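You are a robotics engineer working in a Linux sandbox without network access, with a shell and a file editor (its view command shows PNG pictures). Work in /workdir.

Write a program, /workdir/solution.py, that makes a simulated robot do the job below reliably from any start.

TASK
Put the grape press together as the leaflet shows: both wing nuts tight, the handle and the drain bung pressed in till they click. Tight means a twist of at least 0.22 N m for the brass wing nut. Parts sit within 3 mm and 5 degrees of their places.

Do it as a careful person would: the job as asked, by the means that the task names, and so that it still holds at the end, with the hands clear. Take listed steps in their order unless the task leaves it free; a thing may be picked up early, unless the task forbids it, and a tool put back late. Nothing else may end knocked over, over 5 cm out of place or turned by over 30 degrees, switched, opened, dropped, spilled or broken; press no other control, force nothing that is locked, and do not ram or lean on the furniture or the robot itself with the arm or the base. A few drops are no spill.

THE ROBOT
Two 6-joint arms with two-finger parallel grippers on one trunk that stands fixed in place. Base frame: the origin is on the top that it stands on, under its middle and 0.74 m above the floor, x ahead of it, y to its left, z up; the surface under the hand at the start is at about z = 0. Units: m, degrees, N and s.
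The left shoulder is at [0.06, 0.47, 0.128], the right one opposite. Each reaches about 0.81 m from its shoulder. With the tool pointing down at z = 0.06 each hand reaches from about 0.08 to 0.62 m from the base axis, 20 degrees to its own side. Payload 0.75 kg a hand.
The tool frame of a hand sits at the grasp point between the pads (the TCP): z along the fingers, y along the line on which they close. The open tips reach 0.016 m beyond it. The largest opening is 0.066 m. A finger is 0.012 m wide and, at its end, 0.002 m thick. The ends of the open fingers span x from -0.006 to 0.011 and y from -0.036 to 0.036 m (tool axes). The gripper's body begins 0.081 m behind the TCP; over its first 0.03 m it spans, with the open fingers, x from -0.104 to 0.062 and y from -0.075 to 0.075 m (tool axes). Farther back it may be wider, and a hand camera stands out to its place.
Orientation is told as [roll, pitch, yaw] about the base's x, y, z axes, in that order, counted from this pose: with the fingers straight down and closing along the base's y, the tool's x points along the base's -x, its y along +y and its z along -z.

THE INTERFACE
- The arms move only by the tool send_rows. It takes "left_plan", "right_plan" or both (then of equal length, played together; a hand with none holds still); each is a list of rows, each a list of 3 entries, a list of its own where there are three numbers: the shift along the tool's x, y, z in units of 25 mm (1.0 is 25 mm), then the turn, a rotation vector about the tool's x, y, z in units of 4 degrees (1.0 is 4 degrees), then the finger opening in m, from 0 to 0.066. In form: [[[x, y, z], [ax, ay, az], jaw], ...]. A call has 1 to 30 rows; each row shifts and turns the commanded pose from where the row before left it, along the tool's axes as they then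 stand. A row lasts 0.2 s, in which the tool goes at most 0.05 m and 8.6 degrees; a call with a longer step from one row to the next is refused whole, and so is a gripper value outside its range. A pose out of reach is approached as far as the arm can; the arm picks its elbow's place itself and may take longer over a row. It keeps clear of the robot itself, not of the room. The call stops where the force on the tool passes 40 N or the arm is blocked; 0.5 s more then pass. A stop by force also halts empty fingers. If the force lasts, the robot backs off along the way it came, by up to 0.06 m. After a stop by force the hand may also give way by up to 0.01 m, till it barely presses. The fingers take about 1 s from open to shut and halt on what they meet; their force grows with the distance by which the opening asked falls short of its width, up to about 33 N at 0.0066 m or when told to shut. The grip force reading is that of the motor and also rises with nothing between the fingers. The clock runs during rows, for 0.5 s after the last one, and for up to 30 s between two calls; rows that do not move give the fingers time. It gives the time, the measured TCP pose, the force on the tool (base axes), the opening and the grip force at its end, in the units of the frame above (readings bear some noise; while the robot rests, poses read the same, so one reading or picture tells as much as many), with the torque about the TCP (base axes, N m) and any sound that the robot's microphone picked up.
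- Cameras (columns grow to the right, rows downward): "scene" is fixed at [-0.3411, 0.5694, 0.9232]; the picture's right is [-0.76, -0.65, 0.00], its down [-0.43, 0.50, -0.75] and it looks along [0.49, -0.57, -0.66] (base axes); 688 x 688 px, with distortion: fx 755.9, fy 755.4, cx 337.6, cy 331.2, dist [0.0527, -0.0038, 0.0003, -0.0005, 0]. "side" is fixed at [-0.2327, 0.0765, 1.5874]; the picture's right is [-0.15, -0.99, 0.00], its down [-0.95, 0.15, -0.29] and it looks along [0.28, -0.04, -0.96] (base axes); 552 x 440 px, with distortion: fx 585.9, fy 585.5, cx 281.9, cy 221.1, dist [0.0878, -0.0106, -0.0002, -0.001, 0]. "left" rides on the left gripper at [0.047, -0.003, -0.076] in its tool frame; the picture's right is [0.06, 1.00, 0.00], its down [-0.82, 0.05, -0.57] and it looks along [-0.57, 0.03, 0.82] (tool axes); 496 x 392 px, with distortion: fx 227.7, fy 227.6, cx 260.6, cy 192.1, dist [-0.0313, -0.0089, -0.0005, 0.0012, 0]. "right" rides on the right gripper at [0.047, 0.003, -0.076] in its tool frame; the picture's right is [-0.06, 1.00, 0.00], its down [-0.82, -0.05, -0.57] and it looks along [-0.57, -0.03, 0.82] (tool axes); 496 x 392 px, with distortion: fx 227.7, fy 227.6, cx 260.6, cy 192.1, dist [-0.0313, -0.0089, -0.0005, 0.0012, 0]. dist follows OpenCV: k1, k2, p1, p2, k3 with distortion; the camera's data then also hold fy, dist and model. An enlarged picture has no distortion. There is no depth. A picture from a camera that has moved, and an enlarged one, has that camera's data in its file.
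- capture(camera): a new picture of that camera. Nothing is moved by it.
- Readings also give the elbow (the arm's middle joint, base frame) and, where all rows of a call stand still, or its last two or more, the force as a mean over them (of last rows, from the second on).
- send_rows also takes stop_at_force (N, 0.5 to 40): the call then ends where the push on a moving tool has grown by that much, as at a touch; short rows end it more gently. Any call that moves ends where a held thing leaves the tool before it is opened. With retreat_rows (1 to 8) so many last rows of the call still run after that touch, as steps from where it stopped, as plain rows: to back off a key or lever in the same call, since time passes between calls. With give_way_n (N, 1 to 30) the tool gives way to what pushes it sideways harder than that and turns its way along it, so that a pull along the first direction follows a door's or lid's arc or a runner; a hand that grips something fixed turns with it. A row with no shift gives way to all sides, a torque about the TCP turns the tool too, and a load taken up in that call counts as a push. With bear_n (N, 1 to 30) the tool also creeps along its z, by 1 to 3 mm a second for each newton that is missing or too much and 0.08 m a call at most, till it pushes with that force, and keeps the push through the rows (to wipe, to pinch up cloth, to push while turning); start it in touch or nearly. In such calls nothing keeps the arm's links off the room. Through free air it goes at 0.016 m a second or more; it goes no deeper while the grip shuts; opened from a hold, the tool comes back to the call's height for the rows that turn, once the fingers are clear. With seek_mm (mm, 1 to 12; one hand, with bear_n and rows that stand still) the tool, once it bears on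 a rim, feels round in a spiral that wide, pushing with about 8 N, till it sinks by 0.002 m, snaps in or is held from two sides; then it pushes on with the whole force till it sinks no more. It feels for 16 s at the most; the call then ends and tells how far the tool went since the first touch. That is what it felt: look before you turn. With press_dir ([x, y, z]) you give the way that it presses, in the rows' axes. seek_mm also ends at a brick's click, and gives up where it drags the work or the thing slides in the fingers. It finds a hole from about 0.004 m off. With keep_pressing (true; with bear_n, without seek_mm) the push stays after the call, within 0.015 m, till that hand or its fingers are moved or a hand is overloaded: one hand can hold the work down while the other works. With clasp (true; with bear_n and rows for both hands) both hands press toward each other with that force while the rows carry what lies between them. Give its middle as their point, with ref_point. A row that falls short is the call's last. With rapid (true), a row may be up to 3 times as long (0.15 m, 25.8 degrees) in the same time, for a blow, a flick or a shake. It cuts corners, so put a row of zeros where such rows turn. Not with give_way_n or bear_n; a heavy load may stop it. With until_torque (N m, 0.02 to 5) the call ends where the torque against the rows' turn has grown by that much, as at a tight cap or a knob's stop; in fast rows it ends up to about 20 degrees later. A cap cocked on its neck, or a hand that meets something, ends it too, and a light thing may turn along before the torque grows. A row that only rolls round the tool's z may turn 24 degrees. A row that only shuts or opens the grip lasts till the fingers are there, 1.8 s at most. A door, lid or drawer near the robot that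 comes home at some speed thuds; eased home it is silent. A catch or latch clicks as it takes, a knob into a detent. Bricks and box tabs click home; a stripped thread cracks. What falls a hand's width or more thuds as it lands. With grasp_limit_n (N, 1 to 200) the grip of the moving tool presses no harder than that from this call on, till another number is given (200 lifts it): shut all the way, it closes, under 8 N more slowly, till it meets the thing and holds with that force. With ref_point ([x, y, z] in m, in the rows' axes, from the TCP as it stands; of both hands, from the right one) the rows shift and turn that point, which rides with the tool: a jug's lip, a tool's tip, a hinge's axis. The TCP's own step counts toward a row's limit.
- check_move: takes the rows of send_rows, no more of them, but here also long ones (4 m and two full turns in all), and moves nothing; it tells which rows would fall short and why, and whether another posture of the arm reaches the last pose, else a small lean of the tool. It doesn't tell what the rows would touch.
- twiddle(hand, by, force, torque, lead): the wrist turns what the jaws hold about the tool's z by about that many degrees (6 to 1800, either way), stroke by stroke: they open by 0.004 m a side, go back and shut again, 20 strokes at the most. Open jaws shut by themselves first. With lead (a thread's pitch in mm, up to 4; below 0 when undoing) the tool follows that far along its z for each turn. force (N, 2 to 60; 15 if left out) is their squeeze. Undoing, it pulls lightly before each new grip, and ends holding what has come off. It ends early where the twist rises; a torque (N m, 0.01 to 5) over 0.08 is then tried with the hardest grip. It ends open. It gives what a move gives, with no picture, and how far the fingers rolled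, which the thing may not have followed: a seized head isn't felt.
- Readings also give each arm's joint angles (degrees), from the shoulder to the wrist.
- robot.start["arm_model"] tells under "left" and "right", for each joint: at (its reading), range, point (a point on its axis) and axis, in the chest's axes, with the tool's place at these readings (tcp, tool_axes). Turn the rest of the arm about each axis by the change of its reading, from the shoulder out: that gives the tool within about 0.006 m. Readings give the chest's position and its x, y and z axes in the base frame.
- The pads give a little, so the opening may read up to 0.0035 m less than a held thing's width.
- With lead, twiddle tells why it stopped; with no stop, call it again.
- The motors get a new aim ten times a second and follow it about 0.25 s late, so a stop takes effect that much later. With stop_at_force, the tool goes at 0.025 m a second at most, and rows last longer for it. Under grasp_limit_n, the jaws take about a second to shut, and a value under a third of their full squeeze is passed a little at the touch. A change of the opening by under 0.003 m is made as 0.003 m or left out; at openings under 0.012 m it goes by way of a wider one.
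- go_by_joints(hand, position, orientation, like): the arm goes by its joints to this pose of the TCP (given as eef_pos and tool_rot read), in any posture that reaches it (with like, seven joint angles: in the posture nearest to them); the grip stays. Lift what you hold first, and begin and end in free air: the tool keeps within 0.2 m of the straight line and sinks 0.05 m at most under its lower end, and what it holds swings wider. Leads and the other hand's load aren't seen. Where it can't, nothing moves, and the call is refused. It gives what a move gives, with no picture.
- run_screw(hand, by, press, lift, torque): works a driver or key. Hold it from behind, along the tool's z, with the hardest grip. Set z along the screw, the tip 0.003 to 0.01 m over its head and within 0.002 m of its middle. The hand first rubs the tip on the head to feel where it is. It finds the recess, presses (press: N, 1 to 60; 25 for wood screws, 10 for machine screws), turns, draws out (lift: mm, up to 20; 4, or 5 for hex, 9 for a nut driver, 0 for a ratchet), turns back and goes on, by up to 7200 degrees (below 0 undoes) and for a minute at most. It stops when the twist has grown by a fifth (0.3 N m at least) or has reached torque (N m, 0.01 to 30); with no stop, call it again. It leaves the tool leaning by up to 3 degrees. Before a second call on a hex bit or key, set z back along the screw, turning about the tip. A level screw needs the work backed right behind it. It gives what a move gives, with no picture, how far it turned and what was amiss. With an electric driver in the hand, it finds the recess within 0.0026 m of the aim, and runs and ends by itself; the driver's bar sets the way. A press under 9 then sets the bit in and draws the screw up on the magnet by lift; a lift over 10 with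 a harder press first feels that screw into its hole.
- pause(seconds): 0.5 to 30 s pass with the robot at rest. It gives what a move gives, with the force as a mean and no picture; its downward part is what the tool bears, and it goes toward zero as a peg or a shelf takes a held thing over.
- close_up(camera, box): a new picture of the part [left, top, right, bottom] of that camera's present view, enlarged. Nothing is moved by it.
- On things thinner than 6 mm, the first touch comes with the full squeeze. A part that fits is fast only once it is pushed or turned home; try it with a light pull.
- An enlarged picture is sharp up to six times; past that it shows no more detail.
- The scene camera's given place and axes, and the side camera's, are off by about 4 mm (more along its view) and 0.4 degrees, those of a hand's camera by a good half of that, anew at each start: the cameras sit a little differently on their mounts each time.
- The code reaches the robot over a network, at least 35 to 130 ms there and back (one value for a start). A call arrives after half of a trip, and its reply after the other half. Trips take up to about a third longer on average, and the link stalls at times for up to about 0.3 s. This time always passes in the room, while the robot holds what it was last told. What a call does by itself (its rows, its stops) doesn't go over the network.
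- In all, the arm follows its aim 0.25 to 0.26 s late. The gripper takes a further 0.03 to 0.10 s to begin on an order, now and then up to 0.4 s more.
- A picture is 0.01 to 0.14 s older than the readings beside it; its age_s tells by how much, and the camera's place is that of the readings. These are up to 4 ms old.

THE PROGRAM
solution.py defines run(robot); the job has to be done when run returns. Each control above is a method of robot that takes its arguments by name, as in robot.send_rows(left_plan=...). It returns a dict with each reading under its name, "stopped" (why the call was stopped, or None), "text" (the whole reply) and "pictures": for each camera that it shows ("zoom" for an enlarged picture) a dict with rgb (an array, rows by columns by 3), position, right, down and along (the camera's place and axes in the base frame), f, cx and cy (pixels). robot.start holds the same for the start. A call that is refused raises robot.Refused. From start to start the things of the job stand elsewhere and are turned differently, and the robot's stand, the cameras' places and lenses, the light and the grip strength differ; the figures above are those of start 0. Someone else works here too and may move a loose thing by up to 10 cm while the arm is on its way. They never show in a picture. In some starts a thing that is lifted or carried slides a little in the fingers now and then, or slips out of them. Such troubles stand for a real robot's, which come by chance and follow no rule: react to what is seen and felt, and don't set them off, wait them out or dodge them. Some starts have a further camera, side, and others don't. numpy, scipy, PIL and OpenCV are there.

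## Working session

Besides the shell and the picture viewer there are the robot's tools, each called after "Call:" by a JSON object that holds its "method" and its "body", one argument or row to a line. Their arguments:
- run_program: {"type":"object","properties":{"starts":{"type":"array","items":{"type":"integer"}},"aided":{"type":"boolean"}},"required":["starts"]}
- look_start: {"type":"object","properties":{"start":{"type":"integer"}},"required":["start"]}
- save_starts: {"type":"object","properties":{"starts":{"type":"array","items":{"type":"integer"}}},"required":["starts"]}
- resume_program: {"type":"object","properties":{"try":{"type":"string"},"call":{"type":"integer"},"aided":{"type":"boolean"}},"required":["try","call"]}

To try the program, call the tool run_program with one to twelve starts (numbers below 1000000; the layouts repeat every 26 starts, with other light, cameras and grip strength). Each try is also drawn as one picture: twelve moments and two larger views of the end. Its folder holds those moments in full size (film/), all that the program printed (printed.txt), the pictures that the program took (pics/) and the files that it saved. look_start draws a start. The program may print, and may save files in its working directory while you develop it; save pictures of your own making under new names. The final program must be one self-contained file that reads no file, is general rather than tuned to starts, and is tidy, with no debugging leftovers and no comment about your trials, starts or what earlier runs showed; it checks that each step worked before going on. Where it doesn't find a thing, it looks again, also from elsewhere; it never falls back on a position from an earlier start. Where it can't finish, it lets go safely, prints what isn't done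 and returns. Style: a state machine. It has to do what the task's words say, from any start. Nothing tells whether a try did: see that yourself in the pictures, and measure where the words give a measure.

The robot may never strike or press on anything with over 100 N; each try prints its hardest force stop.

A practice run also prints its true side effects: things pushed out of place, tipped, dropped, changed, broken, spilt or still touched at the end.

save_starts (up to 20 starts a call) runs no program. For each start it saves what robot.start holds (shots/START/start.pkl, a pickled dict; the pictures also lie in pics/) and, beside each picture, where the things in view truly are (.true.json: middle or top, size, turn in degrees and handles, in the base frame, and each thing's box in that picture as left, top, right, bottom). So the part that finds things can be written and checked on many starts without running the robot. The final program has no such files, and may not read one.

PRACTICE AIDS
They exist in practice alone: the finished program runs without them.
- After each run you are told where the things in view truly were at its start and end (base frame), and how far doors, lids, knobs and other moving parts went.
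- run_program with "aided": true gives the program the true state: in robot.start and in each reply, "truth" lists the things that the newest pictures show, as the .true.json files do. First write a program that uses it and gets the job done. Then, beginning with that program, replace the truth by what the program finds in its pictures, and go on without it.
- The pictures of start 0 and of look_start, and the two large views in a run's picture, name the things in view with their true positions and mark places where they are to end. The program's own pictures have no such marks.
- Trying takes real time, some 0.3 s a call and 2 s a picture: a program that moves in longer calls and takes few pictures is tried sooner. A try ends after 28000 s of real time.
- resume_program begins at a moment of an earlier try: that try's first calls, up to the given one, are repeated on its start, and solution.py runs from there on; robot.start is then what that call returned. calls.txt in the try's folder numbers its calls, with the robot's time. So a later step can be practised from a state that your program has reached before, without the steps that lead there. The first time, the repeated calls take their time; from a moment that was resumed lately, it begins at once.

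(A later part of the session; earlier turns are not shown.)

```bash
cd /workdir && cat src/c_parts.py
```

```text
# ---------------------------------------------------------------- the parts (sizes in mm)

POST_Y, SLOT_RADIUS, DECK_Z = 94.0, 58.0, 30.1
SLEEVE_Z, SHOULDER_Z, STUD_Z = 62.0, 158.3, 188.0
DRAIN_X, SPOUT_Z = -106.0, 21.7
SLOT_ANGLES = [(15 + 30 * k) * DEG for k in range(12)]
STAVE_LENGTH, SLOT_FLOOR_Z, RACK_FLOOR_Z = 115.7, 12.0, 8.0
BAR_Z, SPINDLE_Z, SQUARE_Z = 39.0, 73.0, 87.0
POCKETS = [(x, y) for x in (-46, 0, 46) for y in (-26, 26)]
PINCH, TIP = np.array([3.0, 0, 10.0]), np.array([2.2, 0, 16.0])
X, Y, Z = np.eye(3)


class Grip:
    """The tool's pose in a part's frame, with the part's width there and the opening that clears it.

    `cost` rates the grip, and `fits` tells whether it is firm enough to fit the part with, or only to carry it.
    """

    def __init__(self, point, closing, along, tilt, width, opening, cost=0.0, fits=True, pinch=PINCH):
        axes = np.stack([np.cross(closing, along), closing, along], 1) @ rot_y(-tilt * DEG)
        self.T = pose(np.asarray(point) * MM, axes) @ pose(-pinch * MM)
        self.width, self.opening, self.cost, self.fits = width * MM, opening * MM, cost, fits
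        self.release, self.mass = min(self.opening, self.width + 9 * MM), 0.0

    def at(self, T):
        """The same grip with the tool at another pose."""
        grip = copy.copy(self)
        grip.T = T
        return grip


def presses(height, x=0, tilts=(-15, -8, 0, 8, 15, 25, 35)):
    """Ways to set the shut fingertips on a part's top."""
    return [Grip((x, 0, height), closing, -Z, tilt, 0, 0, abs(tilt) / 30, pinch=TIP)
            for closing in ((X, Y, -X, -Y) if x else (X, Y)) for tilt in tilts]


class Kind:
    """A sort of thing: its looks, its bulk, the poses it rests in and the ways to hold it.

    `turns` tells how often it looks the same in one turn about its z axis; 0 stands for round.
    It is set down in the pose `set_down`, from which it settles into the first of its `rests`.
    """

    def __init__(self, name, pieces, solids, turns, rests=(np.eye(4),), mass=0.0, centre_z=0.0, grips=(),
                 set_down=None, presses=()):
        self.name, self.mesh, self.solids, self.turns, self.rests = name, in_mm(*pieces), solids, turns, rests
        self.mass, self.centre, self.grips, self.presses = mass, Z * centre_z * MM, grips, presses
        for grip in grips:
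            grip.mass = mass
        self.set_down = rests[0] if set_down is None else set_down
        a, b = (self.mesh.corners[self.mesh.edges[:, k]] for k in (0, 1))
        points = np.vstack([np.linspace(u, v, 2 + int(norm(v - u) / 0.007)) for u, v in zip(a, b)])
        points = points[np.argsort(-np.linalg.norm(points - self.centre, axis=1))]
        points = points[np.unique(np.round(points / 0.007), axis=0, return_index=True)[1]]
        self.balls = np.column_stack([points, np.zeros(len(points))])
        self.radius = float(np.linalg.norm(points - self.centre, axis=1).max())

    def alike(self, T):
        """The poses that cannot be told from T."""
        count = self.turns or 24
        if not self.turns and abs(T[2, 2]) < 0.7:
            T = T @ flat_pose(0, 0, math.atan2(T[2, 1], T[2, 0]))
        return [T @ flat_pose(0, 0, 2 * math.pi * k / count) for k in range(count)]


def around(count):
    return [rot_z(2 * math.pi * k / count) @ X for k in range(count)]


def base_kind():
    pieces = [lathe([(81.5, 0), (81.5, 20.2), (79.5, 20.2), (79.5, 7.2), (60, 7.2), (60, 0)], RED, 48, closed=True),
              lathe([(72.8, 5), (72.8, DECK_Z)], RED, 12),
              block(43, 32, 0, SPOUT_Z, RED).moved((-100.5, 0, 0)),
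              hole(circle(5.1, SPOUT_Z, 16) + (DRAIN_X, 0, 0), RED)]
    slot = hole(oblong(12.1, 23.2, DECK_Z) + (SLOT_RADIUS, 0, 0), RED)
    pieces += [slot.moved(R=rot_z(a)) for a in SLOT_ANGLES]
    solids = [tube(81.5, 0, 21), tube(72, 0, DECK_Z), box(43, 32, 0, SPOUT_Z, (-100.5, 0)), box(37, 261, 0, 12)]
    for side in (1, -1):
        post = joined(lathe([(9.7, 5), (9.7, SLEEVE_Z)], RED, 16), lathe([(6, 57), (6, SHOULDER_Z)], STEEL, 16),
                      lathe([(4, 155), (4, STUD_Z - 1), (3, STUD_Z)], STEEL, 16))
        pieces += [post.moved((0, side * POST_Y, 0)), block(37, 60.6, 0, 11.3, RED).moved((0, side * 100.3, 0))]
        solids += [tube(r, 0, z, at=(0, side * POST_Y)) for r, z in ((9.7, SLEEVE_Z), (6, SHOULDER_Z), (4, STUD_Z))]
    return Kind("base", pieces, solids, 1)


def stave_kind():
    grips = [Grip((0, 0, STAVE_LENGTH - 8), closing, -Z, tilt, width, width + 14, cost + abs(tilt - 8) / 40)
             for closing, width, cost in ((X, 12, 0), (Y, 23, 0.4)) for tilt in (-8, 0, 8, 16, 24, 32)]
    grips += [Grip((0, 0, STAVE_LENGTH - depth), closing, -Z, tilt, width, width + 14, 0.5, False, PINCH + 2 * Z)
              for closing, width in ((X, 12), (Y, 23)) for tilt, depth in ((50, 12), (70, 25), (90, 35), (-60, 20))]
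    rings = [oblong(9.2, 20.2, 0, 0.05), oblong(12, 23, 2.2, 1.4), oblong(12, 23, STAVE_LENGTH - 1.4, 1.4),
             oblong(9.2, 20.2, STAVE_LENGTH, 0.05)]
    lying = pose((-58 * MM, 0, 6 * MM), rot_y(90 * DEG)), pose((0, 58 * MM, 11.5 * MM), rot_x(90 * DEG))
    return Kind("stave", [loft(rings, OAK)], [box(12, 23, 0, STAVE_LENGTH)], 2, (np.eye(4), *lying),
                mass=0.025, centre_z=STAVE_LENGTH / 2, grips=grips, presses=presses(STAVE_LENGTH))


def rack_kind(full):
    pieces = [block(136, 97, 0, RACK_FLOOR_Z, OAK)] + [block(29.7, 36.8, 4, 28, OAK).moved((*at, 0)) for at in POCKETS]
    if full:
        pieces += [block(12, 23, RACK_FLOOR_Z, RACK_FLOOR_Z + STAVE_LENGTH, OAK, 1.5).moved((*at, 0)) for at in POCKETS]
    return Kind("rack", pieces, [box(136, 97, 0, RACK_FLOOR_Z), box(122, 89, 0, 28)], 2, centre_z=40 if full else 14)


def hoop_kind():
    pieces = [lathe([(69.5, 0), (69.5, 16), (66, 16), (66, 0)], BLACK, 48, closed=True)]
    for side in (1, -1):
        pieces += [block(40, 26, 0, 16, BLACK).moved((side * 88, 0, 0)), hole(circle(6.7, 16, 16) + (side * POST_Y, 0, 0), BLACK)]
    grips = [Grip((87, 0, 14), closing, -Z, tilt, 42, 56, abs(tilt - 5) / 40) for closing in (X, -X) for tilt in (0, 15, 30, 42)]
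    return Kind("eared hoop", pieces, [tube(69.5, 0, 16, 66), box(40, 26, 0, 16, (88, 0)), box(40, 26, 0, 16, (-88, 0))],
                2, mass=0.15, centre_z=8, grips=grips, presses=presses(16, 107, (-45, -35, 30, 38, 46)))


def top_kind():
    pieces = [lathe([(69.5, 0), (69.5, 19), (54.6, 19), (54.6, 16), (66, 16), (66, 0)], TIN, 48, closed=True)]
    grips = [Grip((62, 0, 18), closing, -Z, tilt, 15, 31, abs(tilt - 10) / 40) for closing in (X, -X) for tilt in (0, 12, 24)]
    return Kind("top hoop", pieces, [tube(69.5, 0, 19, 66), tube(69.5, 16, 19, 54.6)], 0,
                mass=0.12, centre_z=12, grips=grips, presses=presses(19, 62))


def follower_kind():
    pieces = [lathe([(47.5, 0), (50.5, 3), (50.5, 14)], OAK, 48), lathe([(15, 5), (15, 83.6)], OAK),
              lathe([(11, 80), (11, 84)], STEEL)]
    grips = [Grip((0, 0, 73), Y, -Z, tilt, 30, 46, abs(tilt - 8) / 40) for tilt in (-10, 0, 10, 20, 30, 40)]
    return Kind("follower", pieces, [tube(50.5, 0, 14), tube(15, 0, 84)], 0, mass=0.12, centre_z=25, grips=grips,
                presses=presses(84))


def beam_kind():
    pieces = [block(220, 26, BAR_Z, BAR_Z + 16, RED), lathe([(17, 35), (17, 59), (14.5, 62)], RED),
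              lathe([(7.5, 0), (7.5, SPINDLE_Z)], STEEL, 16), block(10, 10, 60, SQUARE_Z, STEEL)]
    pieces += [hole(circle(4.4, BAR_Z + 16, 16) + (side * POST_Y, 0, 0), RED) for side in (1, -1)]
    grips = [Grip((0, 0, 50), Y, -Z, tilt, 34, 52, abs(tilt - 10) / 40, False) for tilt in (-10, 0, 10, 20, 30, 40)]
    grips += [Grip((0, 0, SPINDLE_Z + 9.4 + abs(tilt) / 13), X, -Z, tilt, 10, 26, abs(tilt - 5) / 40)
              for tilt in (-10, 0, 10, 20, 30, 40, 50)]
    return Kind("beam", pieces, [box(220, 26, BAR_Z, BAR_Z + 16), tube(17, 35, 62), tube(8, 0, SQUARE_Z)], 2,
                (np.eye(4), pose(Z * 12 * MM)), mass=0.3, centre_z=46, grips=grips, presses=presses(BAR_Z + 16, 72))


def nut_kind():
    wing = [(8.5, 1), (16, 4.1), (20.3, 13), (19.4, 21.1), (12.9, 22.1), (8.5, 10.9)]
    wing = loft([np.array([(x, y, z) for x, z in wing]) for y in (2.2, -2.2)], BRASS)
    pieces = [lathe([(9.3, 0), (9.3, 11)], BRASS), hole(circle(4.2, 11, 12), BRASS), wing, wing.moved(R=rot_z(math.pi))]
    grips = [Grip((0, 0, 13), X, -Z, tilt, 40.4, 54, abs(tilt) / 4, pinch=7 * Z) for tilt in (0, 4, -4)]
    grips += [Grip((0, 0, 15), X, -Z, tilt, 40.4, 56, tilt / 30, False) for tilt in (15, 30)]
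    grips += [Grip((0, 0, 7.5), Y, -Z, tilt, 18.6, 30, 0.5, False, PINCH + 3.5 * Z) for tilt in (0, 20)]
    return Kind("wing nut", pieces, [tube(9.3, 0, 11), box(40.4, 4.4, 3, 22)], 2, mass=0.03, centre_z=9, grips=grips)


def handle_kind():
    barrel = lathe([(5.3, 8), (8.2, 20), (9.2, 44.1), (7.2, 52.3), (3.1, 54.3)], OAK, 16)
    pieces = [loft([oblong(23.8, 23.8, 0), oblong(23.8, 23.8, 27.8), oblong(20.2, 20.2, 30)], BLACK),
              hole(oblong(10.5, 10.5, 0), BLACK).moved(R=rot_x(math.pi))]
    pieces += [barrel.moved((0, 0, 19.8), rot_y(side * 90 * DEG)) for side in (1, -1)]
    grips = [Grip((0, 0, 14), Y, -Z, tilt, 24, 40, abs(tilt - 5) / 40) for tilt in (-10, 0, 10, 20, 30)]
    grips += [Grip((end * 30, 0, 19.8), rot_x(roll * DEG) @ Z * end * side, rot_x(roll * DEG) @ -Y, tilt * side, 16.8, 26,
                   abs(tilt) / 60, False, PINCH + 2.5 * Z)
              for end in (1, -1) for side in (1, -1) for roll, tilt in ((20, 0), (18, 12), (0, 0), (0, 25))]
    edge = Y * 12 * MM
    return Kind("handle", pieces, [box(24, 24, 0, 30), box(108, 17, 11, 29)], 2,
                (np.eye(4), pose((0, 18 * MM, 12 * MM), rot_x(90 * DEG))), mass=0.08, centre_z=18, grips=grips,
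                set_down=pose(-edge, rot_x(18 * DEG)) @ pose(edge), presses=presses(30))


def bung_kind():
    pieces = [lathe([(9, 12), (9, 30), (7, 32)], OAK), lathe([(4, 0), (5, 2.2), (5, 14)], OAK, 16)]
    grips = [Grip((0, 0, 25), Y, -Z, tilt, 18, 34, abs(tilt - 45) / 40, True, PINCH + 3.5 * Z) for tilt in (-55, -45, 35, 45, 55, 62)]
    grips += [Grip((0, 0, 22), Y, -Z, tilt, 18, 32, 0.3, False, PINCH + 2 * Z) for tilt in (-90, 90, 115)]
    return Kind("bung", pieces, [tube(9, 12, 32), tube(5, 0, 12)], 0,
                (pose((-20 * MM, 0, 9 * MM), rot_y(90 * DEG)),), mass=0.005, centre_z=20, grips=grips,
                presses=presses(32))


def cradle_kind():
    pieces = [block(164, 52, 0, 6, OAK)]
    for x in (66, -66):
        pieces += [block(20, 44, 3, 48, OAK).moved((x, 0, 0))] + [block(20, 8, 45, 54, OAK).moved((x, y, 0)) for y in (18, -18)]
    return Kind("cradle", pieces, [box(164, 52, 0, 6), box(20, 44, 0, 54, (66, 0)), box(20, 44, 0, 54, (-66, 0))], 2, centre_z=20)


def leaflet_kind():
    slope = pose(R=rot_y(28 * DEG))
    return Kind("leaflet", [block(2, 421, 0, 292, PAPER).moved(R=slope[:3, :3])],
                [box(40, 431, 0, 297, (15, 0)).moved(slope), box(160, 431, 0, 30, (80, 0))], 1, centre_z=100)


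BASE, STAVE, RACK, FULL_RACK, HOOP, TOP = base_kind(), stave_kind(), rack_kind(False), rack_kind(True), hoop_kind(), top_kind()
FOLLOWER, BEAM, NUT, HANDLE, BUNG, CRADLE = follower_kind(), beam_kind(), nut_kind(), handle_kind(), bung_kind(), cradle_kind()
LEAFLET = leaflet_kind()
BLOCK = Kind("block", [block(40, 40, 0, 20, OAK), hole(circle(5.3, 20, 16), OAK)], [box(40, 40, 0, 20)], 4, centre_z=10)


class Seat:
    """A place in the press: the part's pose in the base's frame, and the heights over it at which the part may catch.

    Where a part is not put all the way down in one go, the first stretch ends at the height `free`.
    """

    def __init__(self, name, kind, x, y, z, yaw, gates, free=None):
        self.name, self.kind, self.T = name, kind, flat_pose(x * MM, y * MM, yaw, z * MM)
        self.slide = 0.0 if free is None else (free - z) * MM
        self.gates = [(gate - z) * MM - self.slide for gate in gates]
        self.clicks = kind in (HANDLE, BUNG)
        self.lift = self.gates[0] + (5 if kind is NUT else 8) * MM


STAVE_TOP_Z, BEAM_Z = SLOT_FLOOR_Z + STAVE_LENGTH, SHOULDER_Z - BAR_Z
SLOTS = [Seat(f"stave {k + 1}", STAVE, SLOT_RADIUS * math.cos(a), SLOT_RADIUS * math.sin(a), SLOT_FLOOR_Z, a, [DECK_Z])
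         for k, a in enumerate(np.take(SLOT_ANGLES, [2, 3, 8, 9, 1, 4, 7, 10, 0, 5, 6, 11]))]
HOOP_SEAT = Seat("eared hoop", HOOP, 0, 0, SLEEVE_Z, 90 * DEG, [STUD_Z, SHOULDER_Z, STAVE_TOP_Z], STAVE_TOP_Z - 5)
TOP_SEAT = Seat("top hoop", TOP, 0, 0, STAVE_TOP_Z - 16, 0, [STAVE_TOP_Z], STAVE_TOP_Z - 8)
FOLLOWER_SEAT = Seat("follower", FOLLOWER, 0, 0, DECK_Z, 0, [STAVE_TOP_Z + 3])
BEAM_SEAT = Seat("beam", BEAM, 0, 0, BEAM_Z, 90 * DEG, [STUD_Z - BAR_Z - 0.5])
NUT_SEATS = [Seat(f"{hand} wing nut", NUT, 0, side * POST_Y, SHOULDER_Z + 16.5, 0, [STUD_Z], STUD_Z - 6.5)
             for hand, side in zip(HANDS, (1, -1))]
HANDLE_SEAT = Seat("handle", HANDLE, 0, 0, BEAM_Z + SPINDLE_Z, 90 * DEG, [BEAM_Z + SQUARE_Z])
BUNG_SEAT = Seat("bung", BUNG, DRAIN_X, 0, SPOUT_Z - 9.7, 0, [SPOUT_Z])


class Thing:
    """One thing on the bench, in a hand or in the press."""

    def __init__(self, kind, T):
        self.kind, self.T, self.seat, self.checked = kind, T, None, None
        self.failures, self.missed = Counter(), 0

    @property
    def centre(self):
        return place(self.T, self.kind.centre)

    def solids(self, T=None):
        return [solid.moved(self.T if T is None else T) for solid in self.kind.solids]
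```

```bash
cd /workdir && cat src/f_space.py src/i_plan.py
```

```text
# ---------------------------------------------------------------- clearance and paths

def gaps(balls, solids, far=0.03, floor=0.0):
    """For each set of balls (x, y, z, radius), its least distance from the solids and the bench top."""
    balls = np.asarray(balls)
    least = np.minimum((balls[..., 2] - balls[..., 3]).min(1) - floor, far)
    if not solids:
        return least
    low = balls[..., 2] - balls[..., 3] < max(s.high[2] for s in solids) + far
    owner, balls = np.nonzero(low)[0], balls[low]
    if not len(balls):
        return least
    centres, radii = balls[:, :3], balls[:, 3]
    lows, highs = centres - radii[:, None] - far, centres + radii[:, None] + far
    all_low, all_high = lows.min(0), highs.max(0)
    for solid in solids:
        if np.all(solid.low < all_high) and np.all(solid.high > all_low):
            near = np.flatnonzero(np.all((lows < solid.high) & (highs > solid.low), axis=1))
            if len(near):
                np.minimum.at(least, owner[near], solid.distance(centres[near]) - radii[near])
    return least


def finger_balls():
    sections = np.array(FINGER_SECTIONS, float)[::-1]
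    balls = []
    for z in np.r_[np.arange(16, -25, -3.0), np.arange(-27, -82, -6.0)]:
        x0, x1, y0, y1 = (np.interp(z, sections[:, 0], sections[:, k]) for k in range(1, 5))
        xs = np.linspace(x0, x1, 2 + int((x1 - x0) / 11))
        balls += [(x, y, z, (16 - z) / 40) for x in xs for y in (y0, y1)]
        balls += [(x, (y0 + y1) / 2, z, (16 - z) / 40) for x in (x0, x1) if y1 - y0 > 10]
    return np.array(balls) * MM


FINGER_BALLS = finger_balls()
BODY_BALLS = np.array([(x, y, -92, 14) for x in (-7, 10) for y in np.linspace(-65, 65, 9)]
                      + [(-82, y, z, 25) for y in (-6, 6) for z in (-112, -122)]
                      + [(-50, 0, -126, 18), (48, 0, -87, 16), (30, 0, -95, 14), (0, -25, -112, 20), (0, 25, -112, 20)]
                      + [(0, 0, z, 36) for z in (-128, -152, -176, -200)]) * MM


def hand_balls(width):
    finger = FINGER_BALLS + (0, width / 2, 0, 0)
    return np.vstack([finger, finger * (1, -1, 1, 1), BODY_BALLS])


def balls_at(T, balls):
    return np.column_stack([place(T, balls[:, :3]), balls[:, 3]])


def arm_balls(arm, q, balls):
    """The balls that ride with the tool, and those of the forearm."""
    T, points, _ = arm.chain(q)
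    forearm = np.column_stack([np.linspace(points[2], points[3], 9)[:-1], np.full(8, 0.036)])
    return np.vstack([balls_at(T, balls), forearm])


def path_gaps(arm, path, balls, solids, far=0.03):
    return gaps([arm_balls(arm, q, balls) for q in path], solids, far)


def arched(arm, start, goal, height):
    """The joint line between two postures, with the wrist lifted by a height between its ends."""
    reach = norm(arm.forward(start)[:3, 3] - arm.forward(goal)[:3, 3]) + 2 * height
    count = max(3, math.ceil(max(reach / 0.018, np.abs(goal - start).max() / (5 * DEG))))
    path = []
    for s in np.linspace(0, 1, count + 1):
        lift = height * min(1.0, 6 * s * (1 - s)) if height else 0.0
        eased = s if not height else s * s * (3 - 2 * s)
        q = start + eased * (goal - start)
        if lift:
            d = arm.chain(q)[1][3] - arm.shoulder + UP * lift
            length = min(norm(d), max(0.54 - 0.13 * arm.mass, norm(d - UP * lift)))
            upper, kink = norm(UPPER_ARM), math.atan2(UPPER_ARM[0], UPPER_ARM[2])
            bend = math.acos((length ** 2 - upper ** 2 - FOREARM ** 2) / (2 * upper * FOREARM))
            lean = (math.acos(min(1.0, d[2] / length)) - kink
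                    - math.atan2(FOREARM * math.sin(bend), upper + FOREARM * math.cos(bend)))
            pitch = q[4] + (q[1] + q[2] - lean - bend - kink) * math.cos(q[3])
            pitch = np.clip(pitch, JOINT_MIN[4] + arm.offsets[4], JOINT_MAX[4] + arm.offsets[4])
            q = np.array([q[0], lean, bend + kink, q[3], pitch, q[5]])
        path.append(q)
    return path


def keeps_clear(arm, path, balls, solids, margin):
    """Whether a path keeps a margin from the solids; near its ends, as much as they allow."""
    found = path_gaps(arm, path, balls, solids, margin)
    tips = np.array([arm.forward(q)[:3, 3] for q in path])
    way = np.r_[0, np.cumsum(np.maximum(np.linalg.norm(np.diff(tips, axis=0), axis=1),
                                        0.1 * np.abs(np.diff(path, axis=0)).max(1)))]
    near_ends = np.minimum(found[0] + 0.15 * np.maximum(way - 0.03, 0), found[-1] + 0.15 * np.maximum(way[-1] - way - 0.03, 0))
    return bool(np.all(found >= np.minimum(margin, 0.8 * near_ends - 0.0005)))


def ways_out(arm, q, balls, solids):
    """Straight strokes that lead from a posture into freer air, the most promising first."""
    T, here = arm.forward(q), path_gaps(arm, [q], balls, solids)[0]
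    shifts = [UP * z for z in (0.05, 0.09, 0.12)]
    shifts += [d * r + UP * z for d in around(24) for r, z in ((0.045, 0.005), (0.09, 0.02))]
    found = []
    for shift in shifts:
        path = arm.straight(q, shifted(T, shift), 0.006)
        if path is not None and arm.strain(path[-1], arm.mass) < max(3.0, arm.strain(q, arm.mass)):
            room = path_gaps(arm, path, balls, solids)
            if room.min() > min(0.75 * here - 0.0005, 0.008):
                found.append((room[-1] + room.min() - 0.05 * norm(shift[:2]) - 0.004 * arm.strain(path[-1], arm.mass), path))
    return [path for _, path in sorted(found, key=lambda pair: -pair[0])]


def free_path(arm, start, goal, balls, solids, margin=0.02):
    """A joint path that keeps clear of the solids, or None."""
    def bridge(out, into):
        for height in (0, 0.03, 0.06, 0.1, 0.15, 0.2):
            middle = arched(arm, out[-1], into[-1], height)
            if keeps_clear(arm, middle, balls, solids, margin):
                return out[:-1] + middle + into[-2::-1]
        return None
    path = bridge([start], [goal])
    if path is None:
        outs, intos = ([[q]] + ways_out(arm, q, balls, solids)[:4] for q in (start, goal))
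        pairs = sorted(itertools.product(range(len(outs)), range(len(intos))), key=sum)[1:]
        path = next(filter(None, (bridge(outs[i], intos[j]) for i, j in pairs)), None)
    return path


# ---------------------------------------------------------------- planning a transfer

BACK_OFF, NUT_BACK_OFF, LIFT, STROKE = 0.04, 0.014, 0.028, 180 * DEG
NEVER = 1e3


class Stop:
    """A place to take or leave a thing: its pose, and the postures backed off from it, at it, and with it lifted."""

    def __init__(self, cost=NEVER, T=None, back=None, at=None, lifted=None):
        self.cost, self.T, self.back, self.at, self.lifted = cost, T, back, at, lifted


def near(solids, point, reach=0.4):
    return [s for s in solids if np.all(s.low < point + reach) and np.all(s.high > point - reach)]


def reachable_stops(arm, grip, poses, lift, back_off, roll):
    for T in poses:
        tool = T @ grip.T
        for at in arm.postures(tool) if tool[2, 2] < 0.1 else ():
            back = arm.posture_near(tool @ pose(-Z * back_off), at)
            lifted = arm.posture_near(raised(tool, lift), at, 60 * DEG)
            if back is not None and lifted is not None and at[5] + roll < JOINT_MAX[5]:
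                cost = max(arm.strain(back), arm.strain(at, grip.mass), arm.strain(lifted, grip.mass))
                if cost < 5:
                    yield Stop(cost, T, back, at, lifted)


def best_stop(arm, grip, poses, lift, solids, opening, surcharge=0.0, back_off=BACK_OFF, roll=0.0):
    """The easiest stop for a thing at one of the poses among the solids, with some roll of the wrist to spare."""
    best, open_hand, shut_hand = Stop(), hand_balls(opening), hand_balls(grip.width)
    for stop in sorted(reachable_stops(arm, grip, poses, lift, back_off, roll), key=lambda stop: stop.cost):
        if stop.cost >= best.cost:
            break
        tool = stop.T @ grip.T
        sweep = [arm_balls(arm, q, open_hand) for q in np.linspace(stop.at, stop.back, 4)]
        sweep += [arm_balls(arm, arm.solve(raised(tool, s * lift), stop.at + s * (stop.lifted - stop.at)), shut_hand)
                  for s in np.linspace(0, 1, 2 + int(lift / 0.02))[1:]]
        room = min(gaps(sweep, near(solids, tool[:3, 3]), 0.01, floor=-0.005).min(), gaps(sweep[:1], []).min() * 3)
        stop.cost += (max(0.0, 0.009 - room) / 0.004) ** 2 - 400 * min(0.0, gaps(sweep[:4], GUARDED, floor=-1).min())
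        if room > 1.5 * MM and stop.cost < best.cost:
            best = stop
    best.cost += surcharge
    return best


class Transfer:
    """One arm's way to bring a thing from where it is to another stop."""

    def __init__(self, arm, thing, grip, take, leave):
        self.arm, self.thing, self.grip, self.take, self.leave = arm, thing, grip, take, leave
        self.cost, self.rest = grip.cost + take.cost + leave.cost, None
        if self.cost < NEVER:
            self.cost += 0.05 * travel_time(arm, take.lifted, leave.lifted)


def resting_poses(kind, xs, ys, yaw_step):
    yaws = np.arange(0, 360 if kind in (BUNG, HANDLE) else 180 if kind.turns else 1, yaw_step) * DEG
    return [flat_pose(x, y, yaw) @ kind.rests[0] for x, y, yaw in itertools.product(xs, ys, yaws)]


def cheapest(options):
    return min(options, key=lambda option: option.cost)


class Planner(Cell):
    """Chooses the arm, the grip and the postures for a transfer."""

    def __init__(self, robot):
        super().__init__(robot)
        self.attempts = Counter()

    def ways(self, kind):
        return [(arm, grip) for arm in self.arms for grip in kind.grips]

    def parts_to_come(self, kind):
        """The solids of the parts that will be in the press by the time that a kind of part is wanted."""
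        filled = [thing.seat for thing in self.things]
        seats = itertools.takewhile(lambda seat: seat.kind is not kind, SEATS)
        return [solid.moved(self.base.T @ seat.T) for seat in seats if seat not in filled for solid in seat.kind.solids]

    def takes(self, thing, T=None, solids=None, to_fit=False):
        """For each arm and grip, the stop that takes a thing."""
        poses = thing.kind.alike(thing.T if T is None else T)
        solids = self.solids(thing) if solids is None else solids
        return [best_stop(arm, grip, poses, LIFT, solids, grip.opening, thing.failures[arm, grip] + thing.failures[arm])
                if grip.fits or not to_fit else Stop() for arm, grip in self.ways(thing.kind)]

    def leave(self, arm, grip, seat, solids):
        """The stop that leaves a part at its seat."""
        T, surcharge = raised(self.base.T @ seat.T, seat.slide), self.attempts[seat, arm, grip]
        if seat.kind is not NUT:
            return best_stop(arm, grip, seat.kind.alike(T), seat.lift, solids, grip.release, surcharge)
        poses = [T @ flat_pose(0, 0, yaw * DEG) for yaw in range(0, 360, 15)]
        stop = best_stop(arm, grip, poses, seat.lift, solids, grip.release, 0.0, NUT_BACK_OFF, STROKE + 12 * DEG)
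        stop.cost = 2.5 * stop.cost + surcharge
        return stop

    def leaves(self, seat, solids):
        return [self.leave(arm, grip, seat, solids) if grip.fits else Stop() for arm, grip in self.ways(seat.kind)]

    def transfer(self, thing, takes, leaves):
        return cheapest(Transfer(arm, thing, grip, take, leave)
                        for (arm, grip), take, leave in zip(self.ways(thing.kind), takes, leaves))

    def room_at(self, kind, poses, solids, rises):
        balls = kind.balls[::max(1, len(kind.balls) // 60)]
        return np.min([gaps([balls_at(raised(T, z), balls) for T in poses], solids, 0.05, -1) for z in rises], 0)

    def spots(self, thing, least):
        """Resting poses for a part on free places of the bench, with the room around each."""
        kind = thing.kind
        found = resting_poses(kind, np.arange(0.1, 0.54, 0.03), np.arange(-0.54, 0.55, 0.03), 45)
        room = self.room_at(kind, found, self.solids(thing) + [tube(125, 0, 200).moved(self.base.T)], (-0.035, 0, 0.035))
        return [(T, gap) for T, gap in zip(found, room) if gap > least]

    def tight_spots(self, thing):
        """Resting poses between the two arms at which a part just fits in."""
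        kind = thing.kind
        found = resting_poses(kind, np.arange(0.08, 0.42, 0.015), np.arange(-0.12, 0.13, 0.015), 22.5)
        room = self.room_at(kind, found, self.solids(thing) + self.parts_to_come(kind), (0, 0.035))
        return [(T, gap / 2) for T, gap in zip(found, room) if gap > 0.01]

    def relay(self, thing, leaves, spots):
        """A transfer to a place on the bench from which one of the stops `leaves` is within reach."""
        takes, ways, best, least_cost = self.takes(thing), self.ways(thing.kind), None, NEVER
        arms = [cheapest(Transfer(arm, thing, grip, stop, stop) for (arm, grip), stop in zip(ways, stops)).arm
                for stops in (takes, leaves)]
        solids = self.solids(thing) + self.parts_to_come(thing.kind)

        def guess(spot):
            reach = [norm(spot[0][:2, 3] - arm.shoulder[:2]) for arm in arms]
            return max(0.48, *reach) + max(0.0, 0.27 - min(reach)) - 2 * spot[1] + 0.05 * norm(spot[0][:2, 3] - thing.T[:2, 3])
        for index, (T, room) in enumerate(sorted(spots, key=guess)[:150]):
            stops = downs = self.takes(thing, T, solids)
            if thing.kind.set_down is not thing.kind.rests[0]:
                downs = self.takes(thing, T @ thing.kind.set_down, solids)
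            first, second = self.transfer(thing, takes, downs), self.transfer(thing, stops, leaves)
            first.rest = T
            cost = first.cost + second.cost + (0.05 - room) / 0.02
            if cost < least_cost:
                best, least_cost = first, cost
            if least_cost < cheapest(takes).cost + cheapest(leaves).cost + 1.5 + index / 8:
                break
        return best, least_cost

    def crowds(self, beam):
        """Whether the loose beam reaches over or close to the press or another part."""
        others = [s for thing in self.things if thing is not beam and thing.kind.grips for s in thing.solids()]
        shadow = [balls_at(raised(beam.T, z), BEAM.balls) for z in (-0.04, 0)]
        return gaps(shadow, others + self.base.solids(), floor=-1).min() < 0.02

    def will_be_shut_in(self, thing):
        """Whether a loose part lies so close to the press that it will be hard to take once the press has grown."""
        coming = self.parts_to_come(thing.kind)
        if thing.checked is thing.T or not coming or norm(thing.T[:2, 3] - self.base.T[:2, 3]) > 0.2 + thing.kind.radius:
            return False
        fixed = self.solids(*[other for other in self.things if other.kind.grips and not other.seat])
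        now, later = (cheapest(self.takes(thing, solids=solids)).cost for solids in (fixed, fixed + coming))
        if later < max(2.5, now + 1):
            thing.checked = thing.T
        return thing.checked is not thing.T

    def share_out(self, seats):
        """The transfer for the first of some like seats that leaves easy parts for the others, and that seat's stops."""
        things, leaves = self.loose(seats[0].kind), []
        solids = self.solids(*things[:len(things) == 1])
        for seat in seats:
            leaves.append(self.leaves(seat, solids))
            solids = solids + [solid.moved(self.base.T @ seat.T) for solid in seat.kind.solids]
        options = [[self.transfer(thing, takes, stops) for stops in leaves]
                   for thing, takes in ((thing, self.takes(thing, to_fit=True)) for thing in things)]
        rows, columns = linear_sum_assignment([[min(option.cost, 12) for option in row] for row in options])
        LOG('share', [(options[r][k].arm.hand[0], STAVE.grips.index(options[r][k].grip) if seats[0].kind is STAVE else 0, round(min(options[r][k].cost, 99), 1)) for k, r in sorted(zip(columns, rows))])  #D
        return options[rows[np.argmin(columns)]][0], leaves[0]


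def carried_balls(kind, hold, width):
    return np.vstack([hand_balls(width), balls_at(hold, kind.balls)])
```

```bash
cd /workdir && cat src/j_hands.py src/h_cell.py
```

```text
# ---------------------------------------------------------------- taking, carrying and leaving things

class Setback(Exception):
    """A step did not go as planned."""


class Hands(Planner):
    """The moves that all steps share.  One arm works at a time while the other waits at home."""

    def __init__(self, robot):
        super().__init__(robot)
        self.held = self.hold = self.holder = None

    def balls(self, arm, jaw=None):
        if self.holder is arm:
            return carried_balls(self.held.kind, self.hold, arm.width)
        return np.vstack([hand_balls(arm.jaw), hand_balls(arm.jaw if jaw is None else jaw)])

    def route(self, arm, q, jaw=None):
        path = free_path(arm, arm.q, q, self.balls(arm, jaw), self.solids(self.held))
        if path is None:
            raise Setback("no free path")
        return path

    def travel(self, arm, path, jaw=None):
        room = path_gaps(arm, path, self.balls(arm, jaw), self.solids(self.held))
        if jaw is not None:
            arm.jaw = jaw
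        arm.follow(path, np.clip(room / 0.025, 0.25, 1.0))

    def go(self, arm, q, jaw=None):
        self.travel(arm, self.route(arm, q, jaw), jaw)

    def move(self, arm, q, jaw=None):
        for other in self.arms:
            if other is not arm and np.abs(other.q - self.home(other)).max() > 5 * DEG:
                self.arm = other
                self.go(other, self.home(other), OPEN)
        self.arm = arm
        self.go(arm, q, jaw)

    def line(self, arm, T, speed=0.3, **options):
        path = arm.straight(arm.q, T, 0.005)
        if path is None:
            raise Setback("out of reach")
        arm.follow(path, speed, **options)

    def back_off(self, arm, direction):
        """Draws the hand back in a straight line, as far as it has room and reach for."""
        for length in (0.04, 0.02, 0.008):
            path = arm.straight(arm.q, shifted(arm.tool, direction * length), 0.005)
            if path is not None:
                room = path_gaps(arm, path, self.balls(arm), self.solids(self.held))
                if room[-1] > min(room[0], 5 * MM) - 1 * MM:
                    return arm.follow(path, 0.3, learn=False)

    # looking closely

    def close_photo(self, arm, points, margin):
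        """An enlarged picture around some points."""
        local = place(inverse(arm.camera(arm.reading)), points)
        uv, size = arm.lens.pixels(local), arm.lens.size
        pad = margin * arm.lens.f[0] / max(0.05, local[:, 2].mean())
        low, high = np.clip(uv.min(0) - pad, 0, size), np.clip(uv.max(0) + pad, 0, size)
        half = size / 2 * max(0.2, ((high - low) / size).max())
        if half[0] > 0.42 * size[0]:
            return arm.photo()
        centre = np.clip((low + high) / 2, half, size - half)
        return arm.photo(np.r_[centre - half, centre + half])

    def sight(self, arm, thing, shift, lean, depth, others=()):
        """Fits a resting thing in a close picture; where it shows badly, more widely and from other poses too."""
        kind, fits = thing.kind, []
        picture = self.close_photo(arm, place(thing.T, kind.balls[:, :3]), 3 * shift * MM)
        view = self.view(picture, self.blockers(thing))
        cov = spread((shift, shift, depth), (lean, lean, max(1.5, 0.04 * shift / kind.radius)))

        def fit_at(T, scale):
            return find_pose(kind.mesh, T, about(cov * scale ** 2, T[:3, 3] - place(T, kind.centre)), [view])
        starts = [thing.T] if thing.T[2, 2] > 0.7 else [thing.T, spun(thing.T, thing.centre, math.pi)]
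        fit = max((fit_at(T, 1) for T in starts), key=lambda fit: fit.share)
        if kind is NUT:
            others = [spun(thing.T, thing.centre, angle * DEG) for angle in range(20, 180, 20)]
        if fit.share < 0.52:
            fits = [fit_at(T, 2) for T in [thing.T, *others]]
        LOG('refit', kind.name, f6(offset(thing.T, fit.T)), fit.share, fit.count, *[round(f.share, 2) for f in fits])  #D
        fit = max([fit] + [other for other in fits if other.count > 40], key=lambda other: other.share + 0.07 * (other is fit))
        SHOW('refit ' + kind.name, view, (kind.mesh, fit.T))  #D
        return fit

    def refit(self, arm, thing, shift=4.0, lean=0.8, depth=1.2, others=()):
        """Measures anew where a resting thing is."""
        fit = self.sight(arm, thing, shift, lean, depth, others)
        if fit.share < 0.3 or fit.count < 40:
            thing.missed += 1
            if thing.seat is None or thing.missed > 2:
                self.lose(thing, thing.centre)
            raise Setback(f"the {thing.kind.name} is not where it was")
        thing.T, thing.missed = fit.T, 0

    def lose(self, thing, near):
        """Notes that a thing has to be looked for, first of all near a point."""
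        if thing is self.held:
            self.held = self.holder = self.arm.load = None
        self.things.remove(thing)
        thing.seat, thing.missed = None, 0
        self.lost.append((thing, near))

    def see_hold(self, arm):
        """Measures how the held thing sits in the fingers; it may have slid, or swung about the line between them."""
        kind, best = self.held.kind, None
        picture = self.close_photo(arm, place(arm.tool @ self.hold, kind.balls[:, :3]), 0.012)
        view, tool = self.view(picture, self.blockers(self.held)), arm.forward(picture.reading + arm.offsets)
        droop = np.r_[0, 0, 0, np.cross(place(self.hold, kind.centre) - PINCH * MM, tool[2, :3])] * 4 * DEG / 0.07
        for swing, scale in [(0, 1), (0, 3)] + [(sign * swing, 2) for swing in (15, 30, 45, 65, 85) for sign in (1, -1)]:
            hold = pose(PINCH * MM, rot_y(swing * DEG)) @ pose(-PINCH * MM) @ self.hold
            cov = spread((2 * scale, 0.7, 2 * scale), (1.5, 4 * scale, 1.5)) + np.outer(droop, droop)
            cov = turned(about(cov, hold[:3, 3] - PINCH * MM), tool[:3, :3])
            fit = find_pose(kind.mesh, tool @ hold, cov, [view], 2 + scale, 1500 * scale)
            LOG('hold', kind.name, f6(offset(self.hold, inverse(tool) @ fit.T)), fit.share, fit.count, 'w', arm.width * 1e3)  #D
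            if best is None or fit.share > best.share + 0.05 and fit.count > 40:
                best = fit
            if best.share > (0.38 if scale == 3 else 0.5):
                break
        SHOW('hold ' + kind.name, view, (kind.mesh, best.T))  #D
        if best.share < 0.35 or best.count < 40:
            raise Setback(f"the {kind.name} has slipped")
        self.hold = inverse(tool) @ best.T

    def open_view(self, arm, path):
        """The index of the last posture on a path at which nothing hides the held thing from the camera."""
        points = place(inverse(arm.mount) @ self.hold, self.held.kind.balls[:, :3])
        points = points[arm.lens.inside(arm.lens.pixels(points)) & (points[:, 2] > 0.02)]
        hiding = []
        for q in path:
            view = View(arm.lens, arm.forward(q) @ arm.mount, self.blockers(self.held))
            hiding.append(hidden(points * (1 + 0.03 / np.linalg.norm(points, axis=1, keepdims=True)), view.blockers).sum())
        return len(path) - 1 - int(np.argmin(hiding[::-1]))

    def see_press(self, arm):
        """The base's pose as this arm finds it from where it stands; the beam shows it too, once it is on."""
        picture, calibration = arm.photo(), self.calibration
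        beams = [beam for beam in self.all(BEAM) if beam.seat]
        mesh = joined(BASE.mesh, *[BEAM.mesh.moved(BEAM_SEAT.T[:3, 3], BEAM_SEAT.T[:3, :3]) for _ in beams])
        blockers = self.blockers(self.base, self.held, *beams)
        if self.holder is arm:
            blockers.append((self.held.kind.mesh, arm.tool @ self.hold))
        view, prior = self.view(picture, blockers), calibration.base
        fit = fit_pose(mesh, prior, calibration.doubt(arm, picture.reading) + spread(0.8, 0.15), [view])
        LOG('base', f6(offset(prior, fit.T)), fit.share, fit.count, 'sd', f6(np.sqrt(np.diag(fit.cov))))  #D
        SHOW('base', view, (mesh, fit.T))  #D
        return fit.T if fit.share > 0.4 and fit.count > 80 else prior

    # taking and leaving

    def grasp(self, arm, thing, grip, stop):
        self.move(arm, stop.back, grip.opening)
        self.refit(arm, thing)
        thing.T = min(thing.kind.alike(thing.T), key=lambda T: norm(offset(T, stop.T)[3:]))
        if not thing.kind.turns:
            thing.T = thing.T @ flat_pose(0, 0, yaw_of(inverse(thing.T) @ stop.T))
        if norm(offset(thing.T, stop.T)[3:]) > 20 * DEG:
            raise Setback(f"the {thing.kind.name} lies another way")
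        tool = thing.T @ grip.T
        arm.settle(tool @ pose(-Z * BACK_OFF), tolerance=1.5 * MM, tries=1)
        self.line(arm, tool)
        LOG('at', f6(offset(tool, arm.tool)), 'q', arm.q / DEG)  #D
        if arm.settle(tool, tolerance=0.8 * MM, height=0.7) > 3 * MM:
            raise Setback(f"the hand does not get to the {thing.kind.name}")
        before = arm.tool
        arm.set_jaw(0)
        LOG('shut', f6(offset(tool, arm.tool)), arm.width * 1e3, arm.reply[arm.hand + '_finger_force'])  #D
        if not max(1 * MM, grip.width - 4.5 * MM) < arm.width < grip.width + 2 * MM:
            raise Setback(f"the fingers missed the {thing.kind.name}")
        hold = inverse(before) @ thing.T
        pinched = place(grip.T, PINCH * MM)
        hold[1, 3] -= place(hold, pinched)[1]
        self.held, self.hold, self.holder = thing, hold, arm
        arm.load = thing.kind.mass, place(hold, thing.kind.centre)
        self.line(arm, raised(arm.tool, LIFT))

    def posture_for(self, arm, T, q):
        """The posture near q that puts the held thing at the pose T."""
        found = arm.posture_near(T @ inverse(self.hold), q)
        if found is None:
            raise Setback("out of reach")
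        return found

    def bring(self, arm, T, speed, **options):
        """Moves the held thing straight to the pose T, and tells how far above that it has stayed."""
        self.line(arm, T @ inverse(self.hold), speed, **options)
        return self.height_over(arm, T)

    def height_over(self, arm, T):
        """How far the held thing's highest point is above where the pose T puts it."""
        points = self.held.kind.balls[:, :3]
        return (place(arm.tool @ self.hold, points) - place(T, points))[:, 2].max()

    def let_go(self, arm, opening, back_off=BACK_OFF):
        self.held.T = arm.tool @ self.hold
        self.held = self.holder = arm.load = None
        arm.follow([arm.q, arm.q], learn=False, relax=False)
        arm.set_jaw(opening)
        if back_off:
            self.line(arm, arm.tool @ pose(-Z * back_off), 0.4)

# ---------------------------------------------------------------- the work cell

STAND = [tube(54, 0, 90), tube(36, 0, 700)] + [tube(r, 0, z, at=(60, y)) for y in (470, -470)
                                                for r, z in ((106, 22), (78, 90), (62, 180))]
GUARDED = [tube(r, 0, z, at=(60, y)) for y in (470, -470) for r, z in ((125, 60), (110, 180))] + [tube(60, 0, 700)]
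UNSEEN = [box(2000, 2000, 0, 195), box(400, 2000, 0, 265, at=(690, 0))]
SURVEY_SPOTS = np.array([(x, side * y) for side in (1, -1) for x, y in
                         ((0.2, 0.64), (0.43, 0.56), (0.22, 0.36), (0.44, 0.3), (0.1, 0.16), (0.36, 0.06))])


class Cell:
    """Both arms, their cameras, and what they have seen of the bench."""

    def __init__(self, robot):
        self.robot = robot
        self.arms = [Arm(robot, hand) for hand in HANDS]
        self.fixed_cameras = [name for name in robot.start["pictures"] if name not in HANDS]
        self.calibration, self.pictures, self.things, self.lost = None, [], [], []

    def home(self, arm):
        return np.array([-8 * arm.side, -22, 88, 0, 105, -8 * arm.side]) * DEG

    def view(self, picture, blockers=()):
        arm = picture.arm
        if arm is None:
            return View(picture, picture.camera, blockers)
        tool = arm.forward(picture.reading + arm.offsets)
        return View(picture, tool @ arm.mount, arm.fingers(tool, picture.width) + list(blockers))

    def fixed_photo(self, name):
        return Picture(self.robot.capture(camera=name)["pictures"][name])

    def go_high(self, arm, q):
        path = free_path(arm, arm.q, q, hand_balls(OPEN), self.solids() + UNSEEN)
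        if path is not None:
            arm.follow(path)
        return path is not None

    def high_viewpoints(self, arm, target, distances, **options):
        found = viewpoints(arm, target, distances, **options)
        clear = path_gaps(arm, found, hand_balls(OPEN), self.solids() + UNSEEN, 0.04)
        return [q for q, gap in zip(found, clear) if gap > 0.03]

    def rise(self):
        for arm in self.arms:
            for top in (0.29, 0.26, 0.23):
                path = arm.straight(arm.q, raised(arm.tool, max(0.005, top - arm.tool[2, 3])))
                if path is not None:
                    arm.follow(path, learn=False)
                    break
            arm.read_mount()

    def hover(self, arm, target):
        """Takes the hand high above a point, so that its camera looks down on it; tells whether it got there."""
        def cost(q):
            ray = unit(target - arm.camera(q - arm.offsets)[:3, 3])
            return travel_time(arm, arm.q, q) + 6 * (1 + ray[2])
        return any(self.go_high(arm, q) for q in sorted(self.high_viewpoints(arm, target, (0.36, 0.42), aside=-22 * DEG), key=cost))

    def survey(self, targets):
        """Pictures of places on the bench, each by the nearer arm, and those of the fixed cameras."""
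        for arm in self.arms:
            for x, y in targets:
                if (y >= 0) == (arm.side > 0) and self.hover(arm, np.array([x, y, 0])):
                    self.pictures.append(arm.photo())
            self.go_high(arm, self.home(arm))
        self.pictures += [self.fixed_photo(name) for name in self.fixed_cameras]

    def find_base(self):
        views = [self.view(picture) for picture in self.pictures]
        fits = []
        for group in [views] + [[view] for view in views]:
            for score, T in Survey(group).places(BASE, np.eye(4), 1):
                if score > 0.35:
                    fits += [(find_pose(BASE.mesh, T, spread((10, 10, 6), (2, 2, 5)), [view]), view) for view in group[:1]]
        fit, view = max(fits, key=lambda pair: pair[0].share * min(1, pair[0].count / 250)
                        + 0.2 * (pair[1].picture.arm is None))
        self.calibration = Calibration(self.arms, flat_pose(*fit.T[:2, 3], yaw_of(fit.T)))
        for arm in self.arms:
            self.calibration.add_fingers(arm, [picture for picture in self.pictures if picture.arm is arm])
        return fit

    def sight_base(self, picture, blockers=(), least=0.42):
        """Fits the base in a hand camera's picture and, if it shows well, improves the calibration."""
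        calibration = self.calibration
        doubt = calibration.doubt(picture.arm, picture.reading)
        wide = np.trace(doubt[:3, :3]) > (5 * MM) ** 2
        fit = find_pose(BASE.mesh, calibration.base, doubt + spread(1.5, 0.5), [self.view(picture, blockers)],
                        tries=4 if wide else 1, samples=5000 if wide else 300)
        good = fit.share > least and fit.count > 150
        if good:
            calibration.add(picture.arm, picture.reading, fit)
        return fit if good else None

    def calibrate(self, arm, wanted=7):
        calibration, seen = self.calibration, 0
        options = self.high_viewpoints(arm, calibration.base[:3, 3] + UP * 0.03, (0.3, 0.34))
        noise = np.linalg.inv(spread((0.3, 0.3, 0.8), 0.25))

        def worth(q):
            gain = np.linalg.slogdet(np.eye(6) + noise @ calibration.doubt(arm, q - arm.offsets))[1]
            time = travel_time(arm, arm.q, q)
            return (gain if seen else 0) - 0.35 * time - 0.05 * time ** 2
        while options and seen < wanted:
            q = options.pop(int(np.argmax([worth(q) for q in options])))
            if arm.allows(q) and self.go_high(arm, q):
                self.pictures.append(arm.photo())
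                seen += self.sight_base(self.pictures[-1]) is not None
        return seen

    def find_things(self):
        survey = Survey([self.view(picture) for picture in self.pictures])
        self.base = Thing(BASE, self.calibration.base)
        self.things = [self.base]
        survey.explain(BASE.mesh, self.base.T)
        for kind in (LEAFLET, FULL_RACK, FULL_RACK, BEAM, FOLLOWER, HOOP, TOP, CRADLE, HANDLE, BLOCK, NUT, NUT, BUNG):
            score, T = survey.find(kind)[0]
            LOG('find', kind.name, score)  #D
            if score > (0.2 if kind.grips else 0.3):
                survey.explain(kind.mesh, T)
                self.things.append(Thing(RACK if kind is FULL_RACK else kind, T))
                if kind is FULL_RACK:
                    self.things += [Thing(STAVE, T @ pose(np.r_[at, RACK_FLOOR_Z] * MM)) for at in POCKETS]
            elif kind.grips:
                self.lost.append((Thing(kind, np.eye(4)), None))
        self.pictures = []

    def all(self, kind):
        return [thing for thing in self.things if thing.kind is kind]

    def loose(self, kind):
        return [thing for thing in self.all(kind) if thing.seat is None]

    def solids(self, *without):
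        return STAND + [solid for thing in self.things if thing not in without for solid in thing.solids()]

    def blockers(self, *without):
        return [(thing.kind.mesh, thing.T) for thing in self.things if thing not in without]
```

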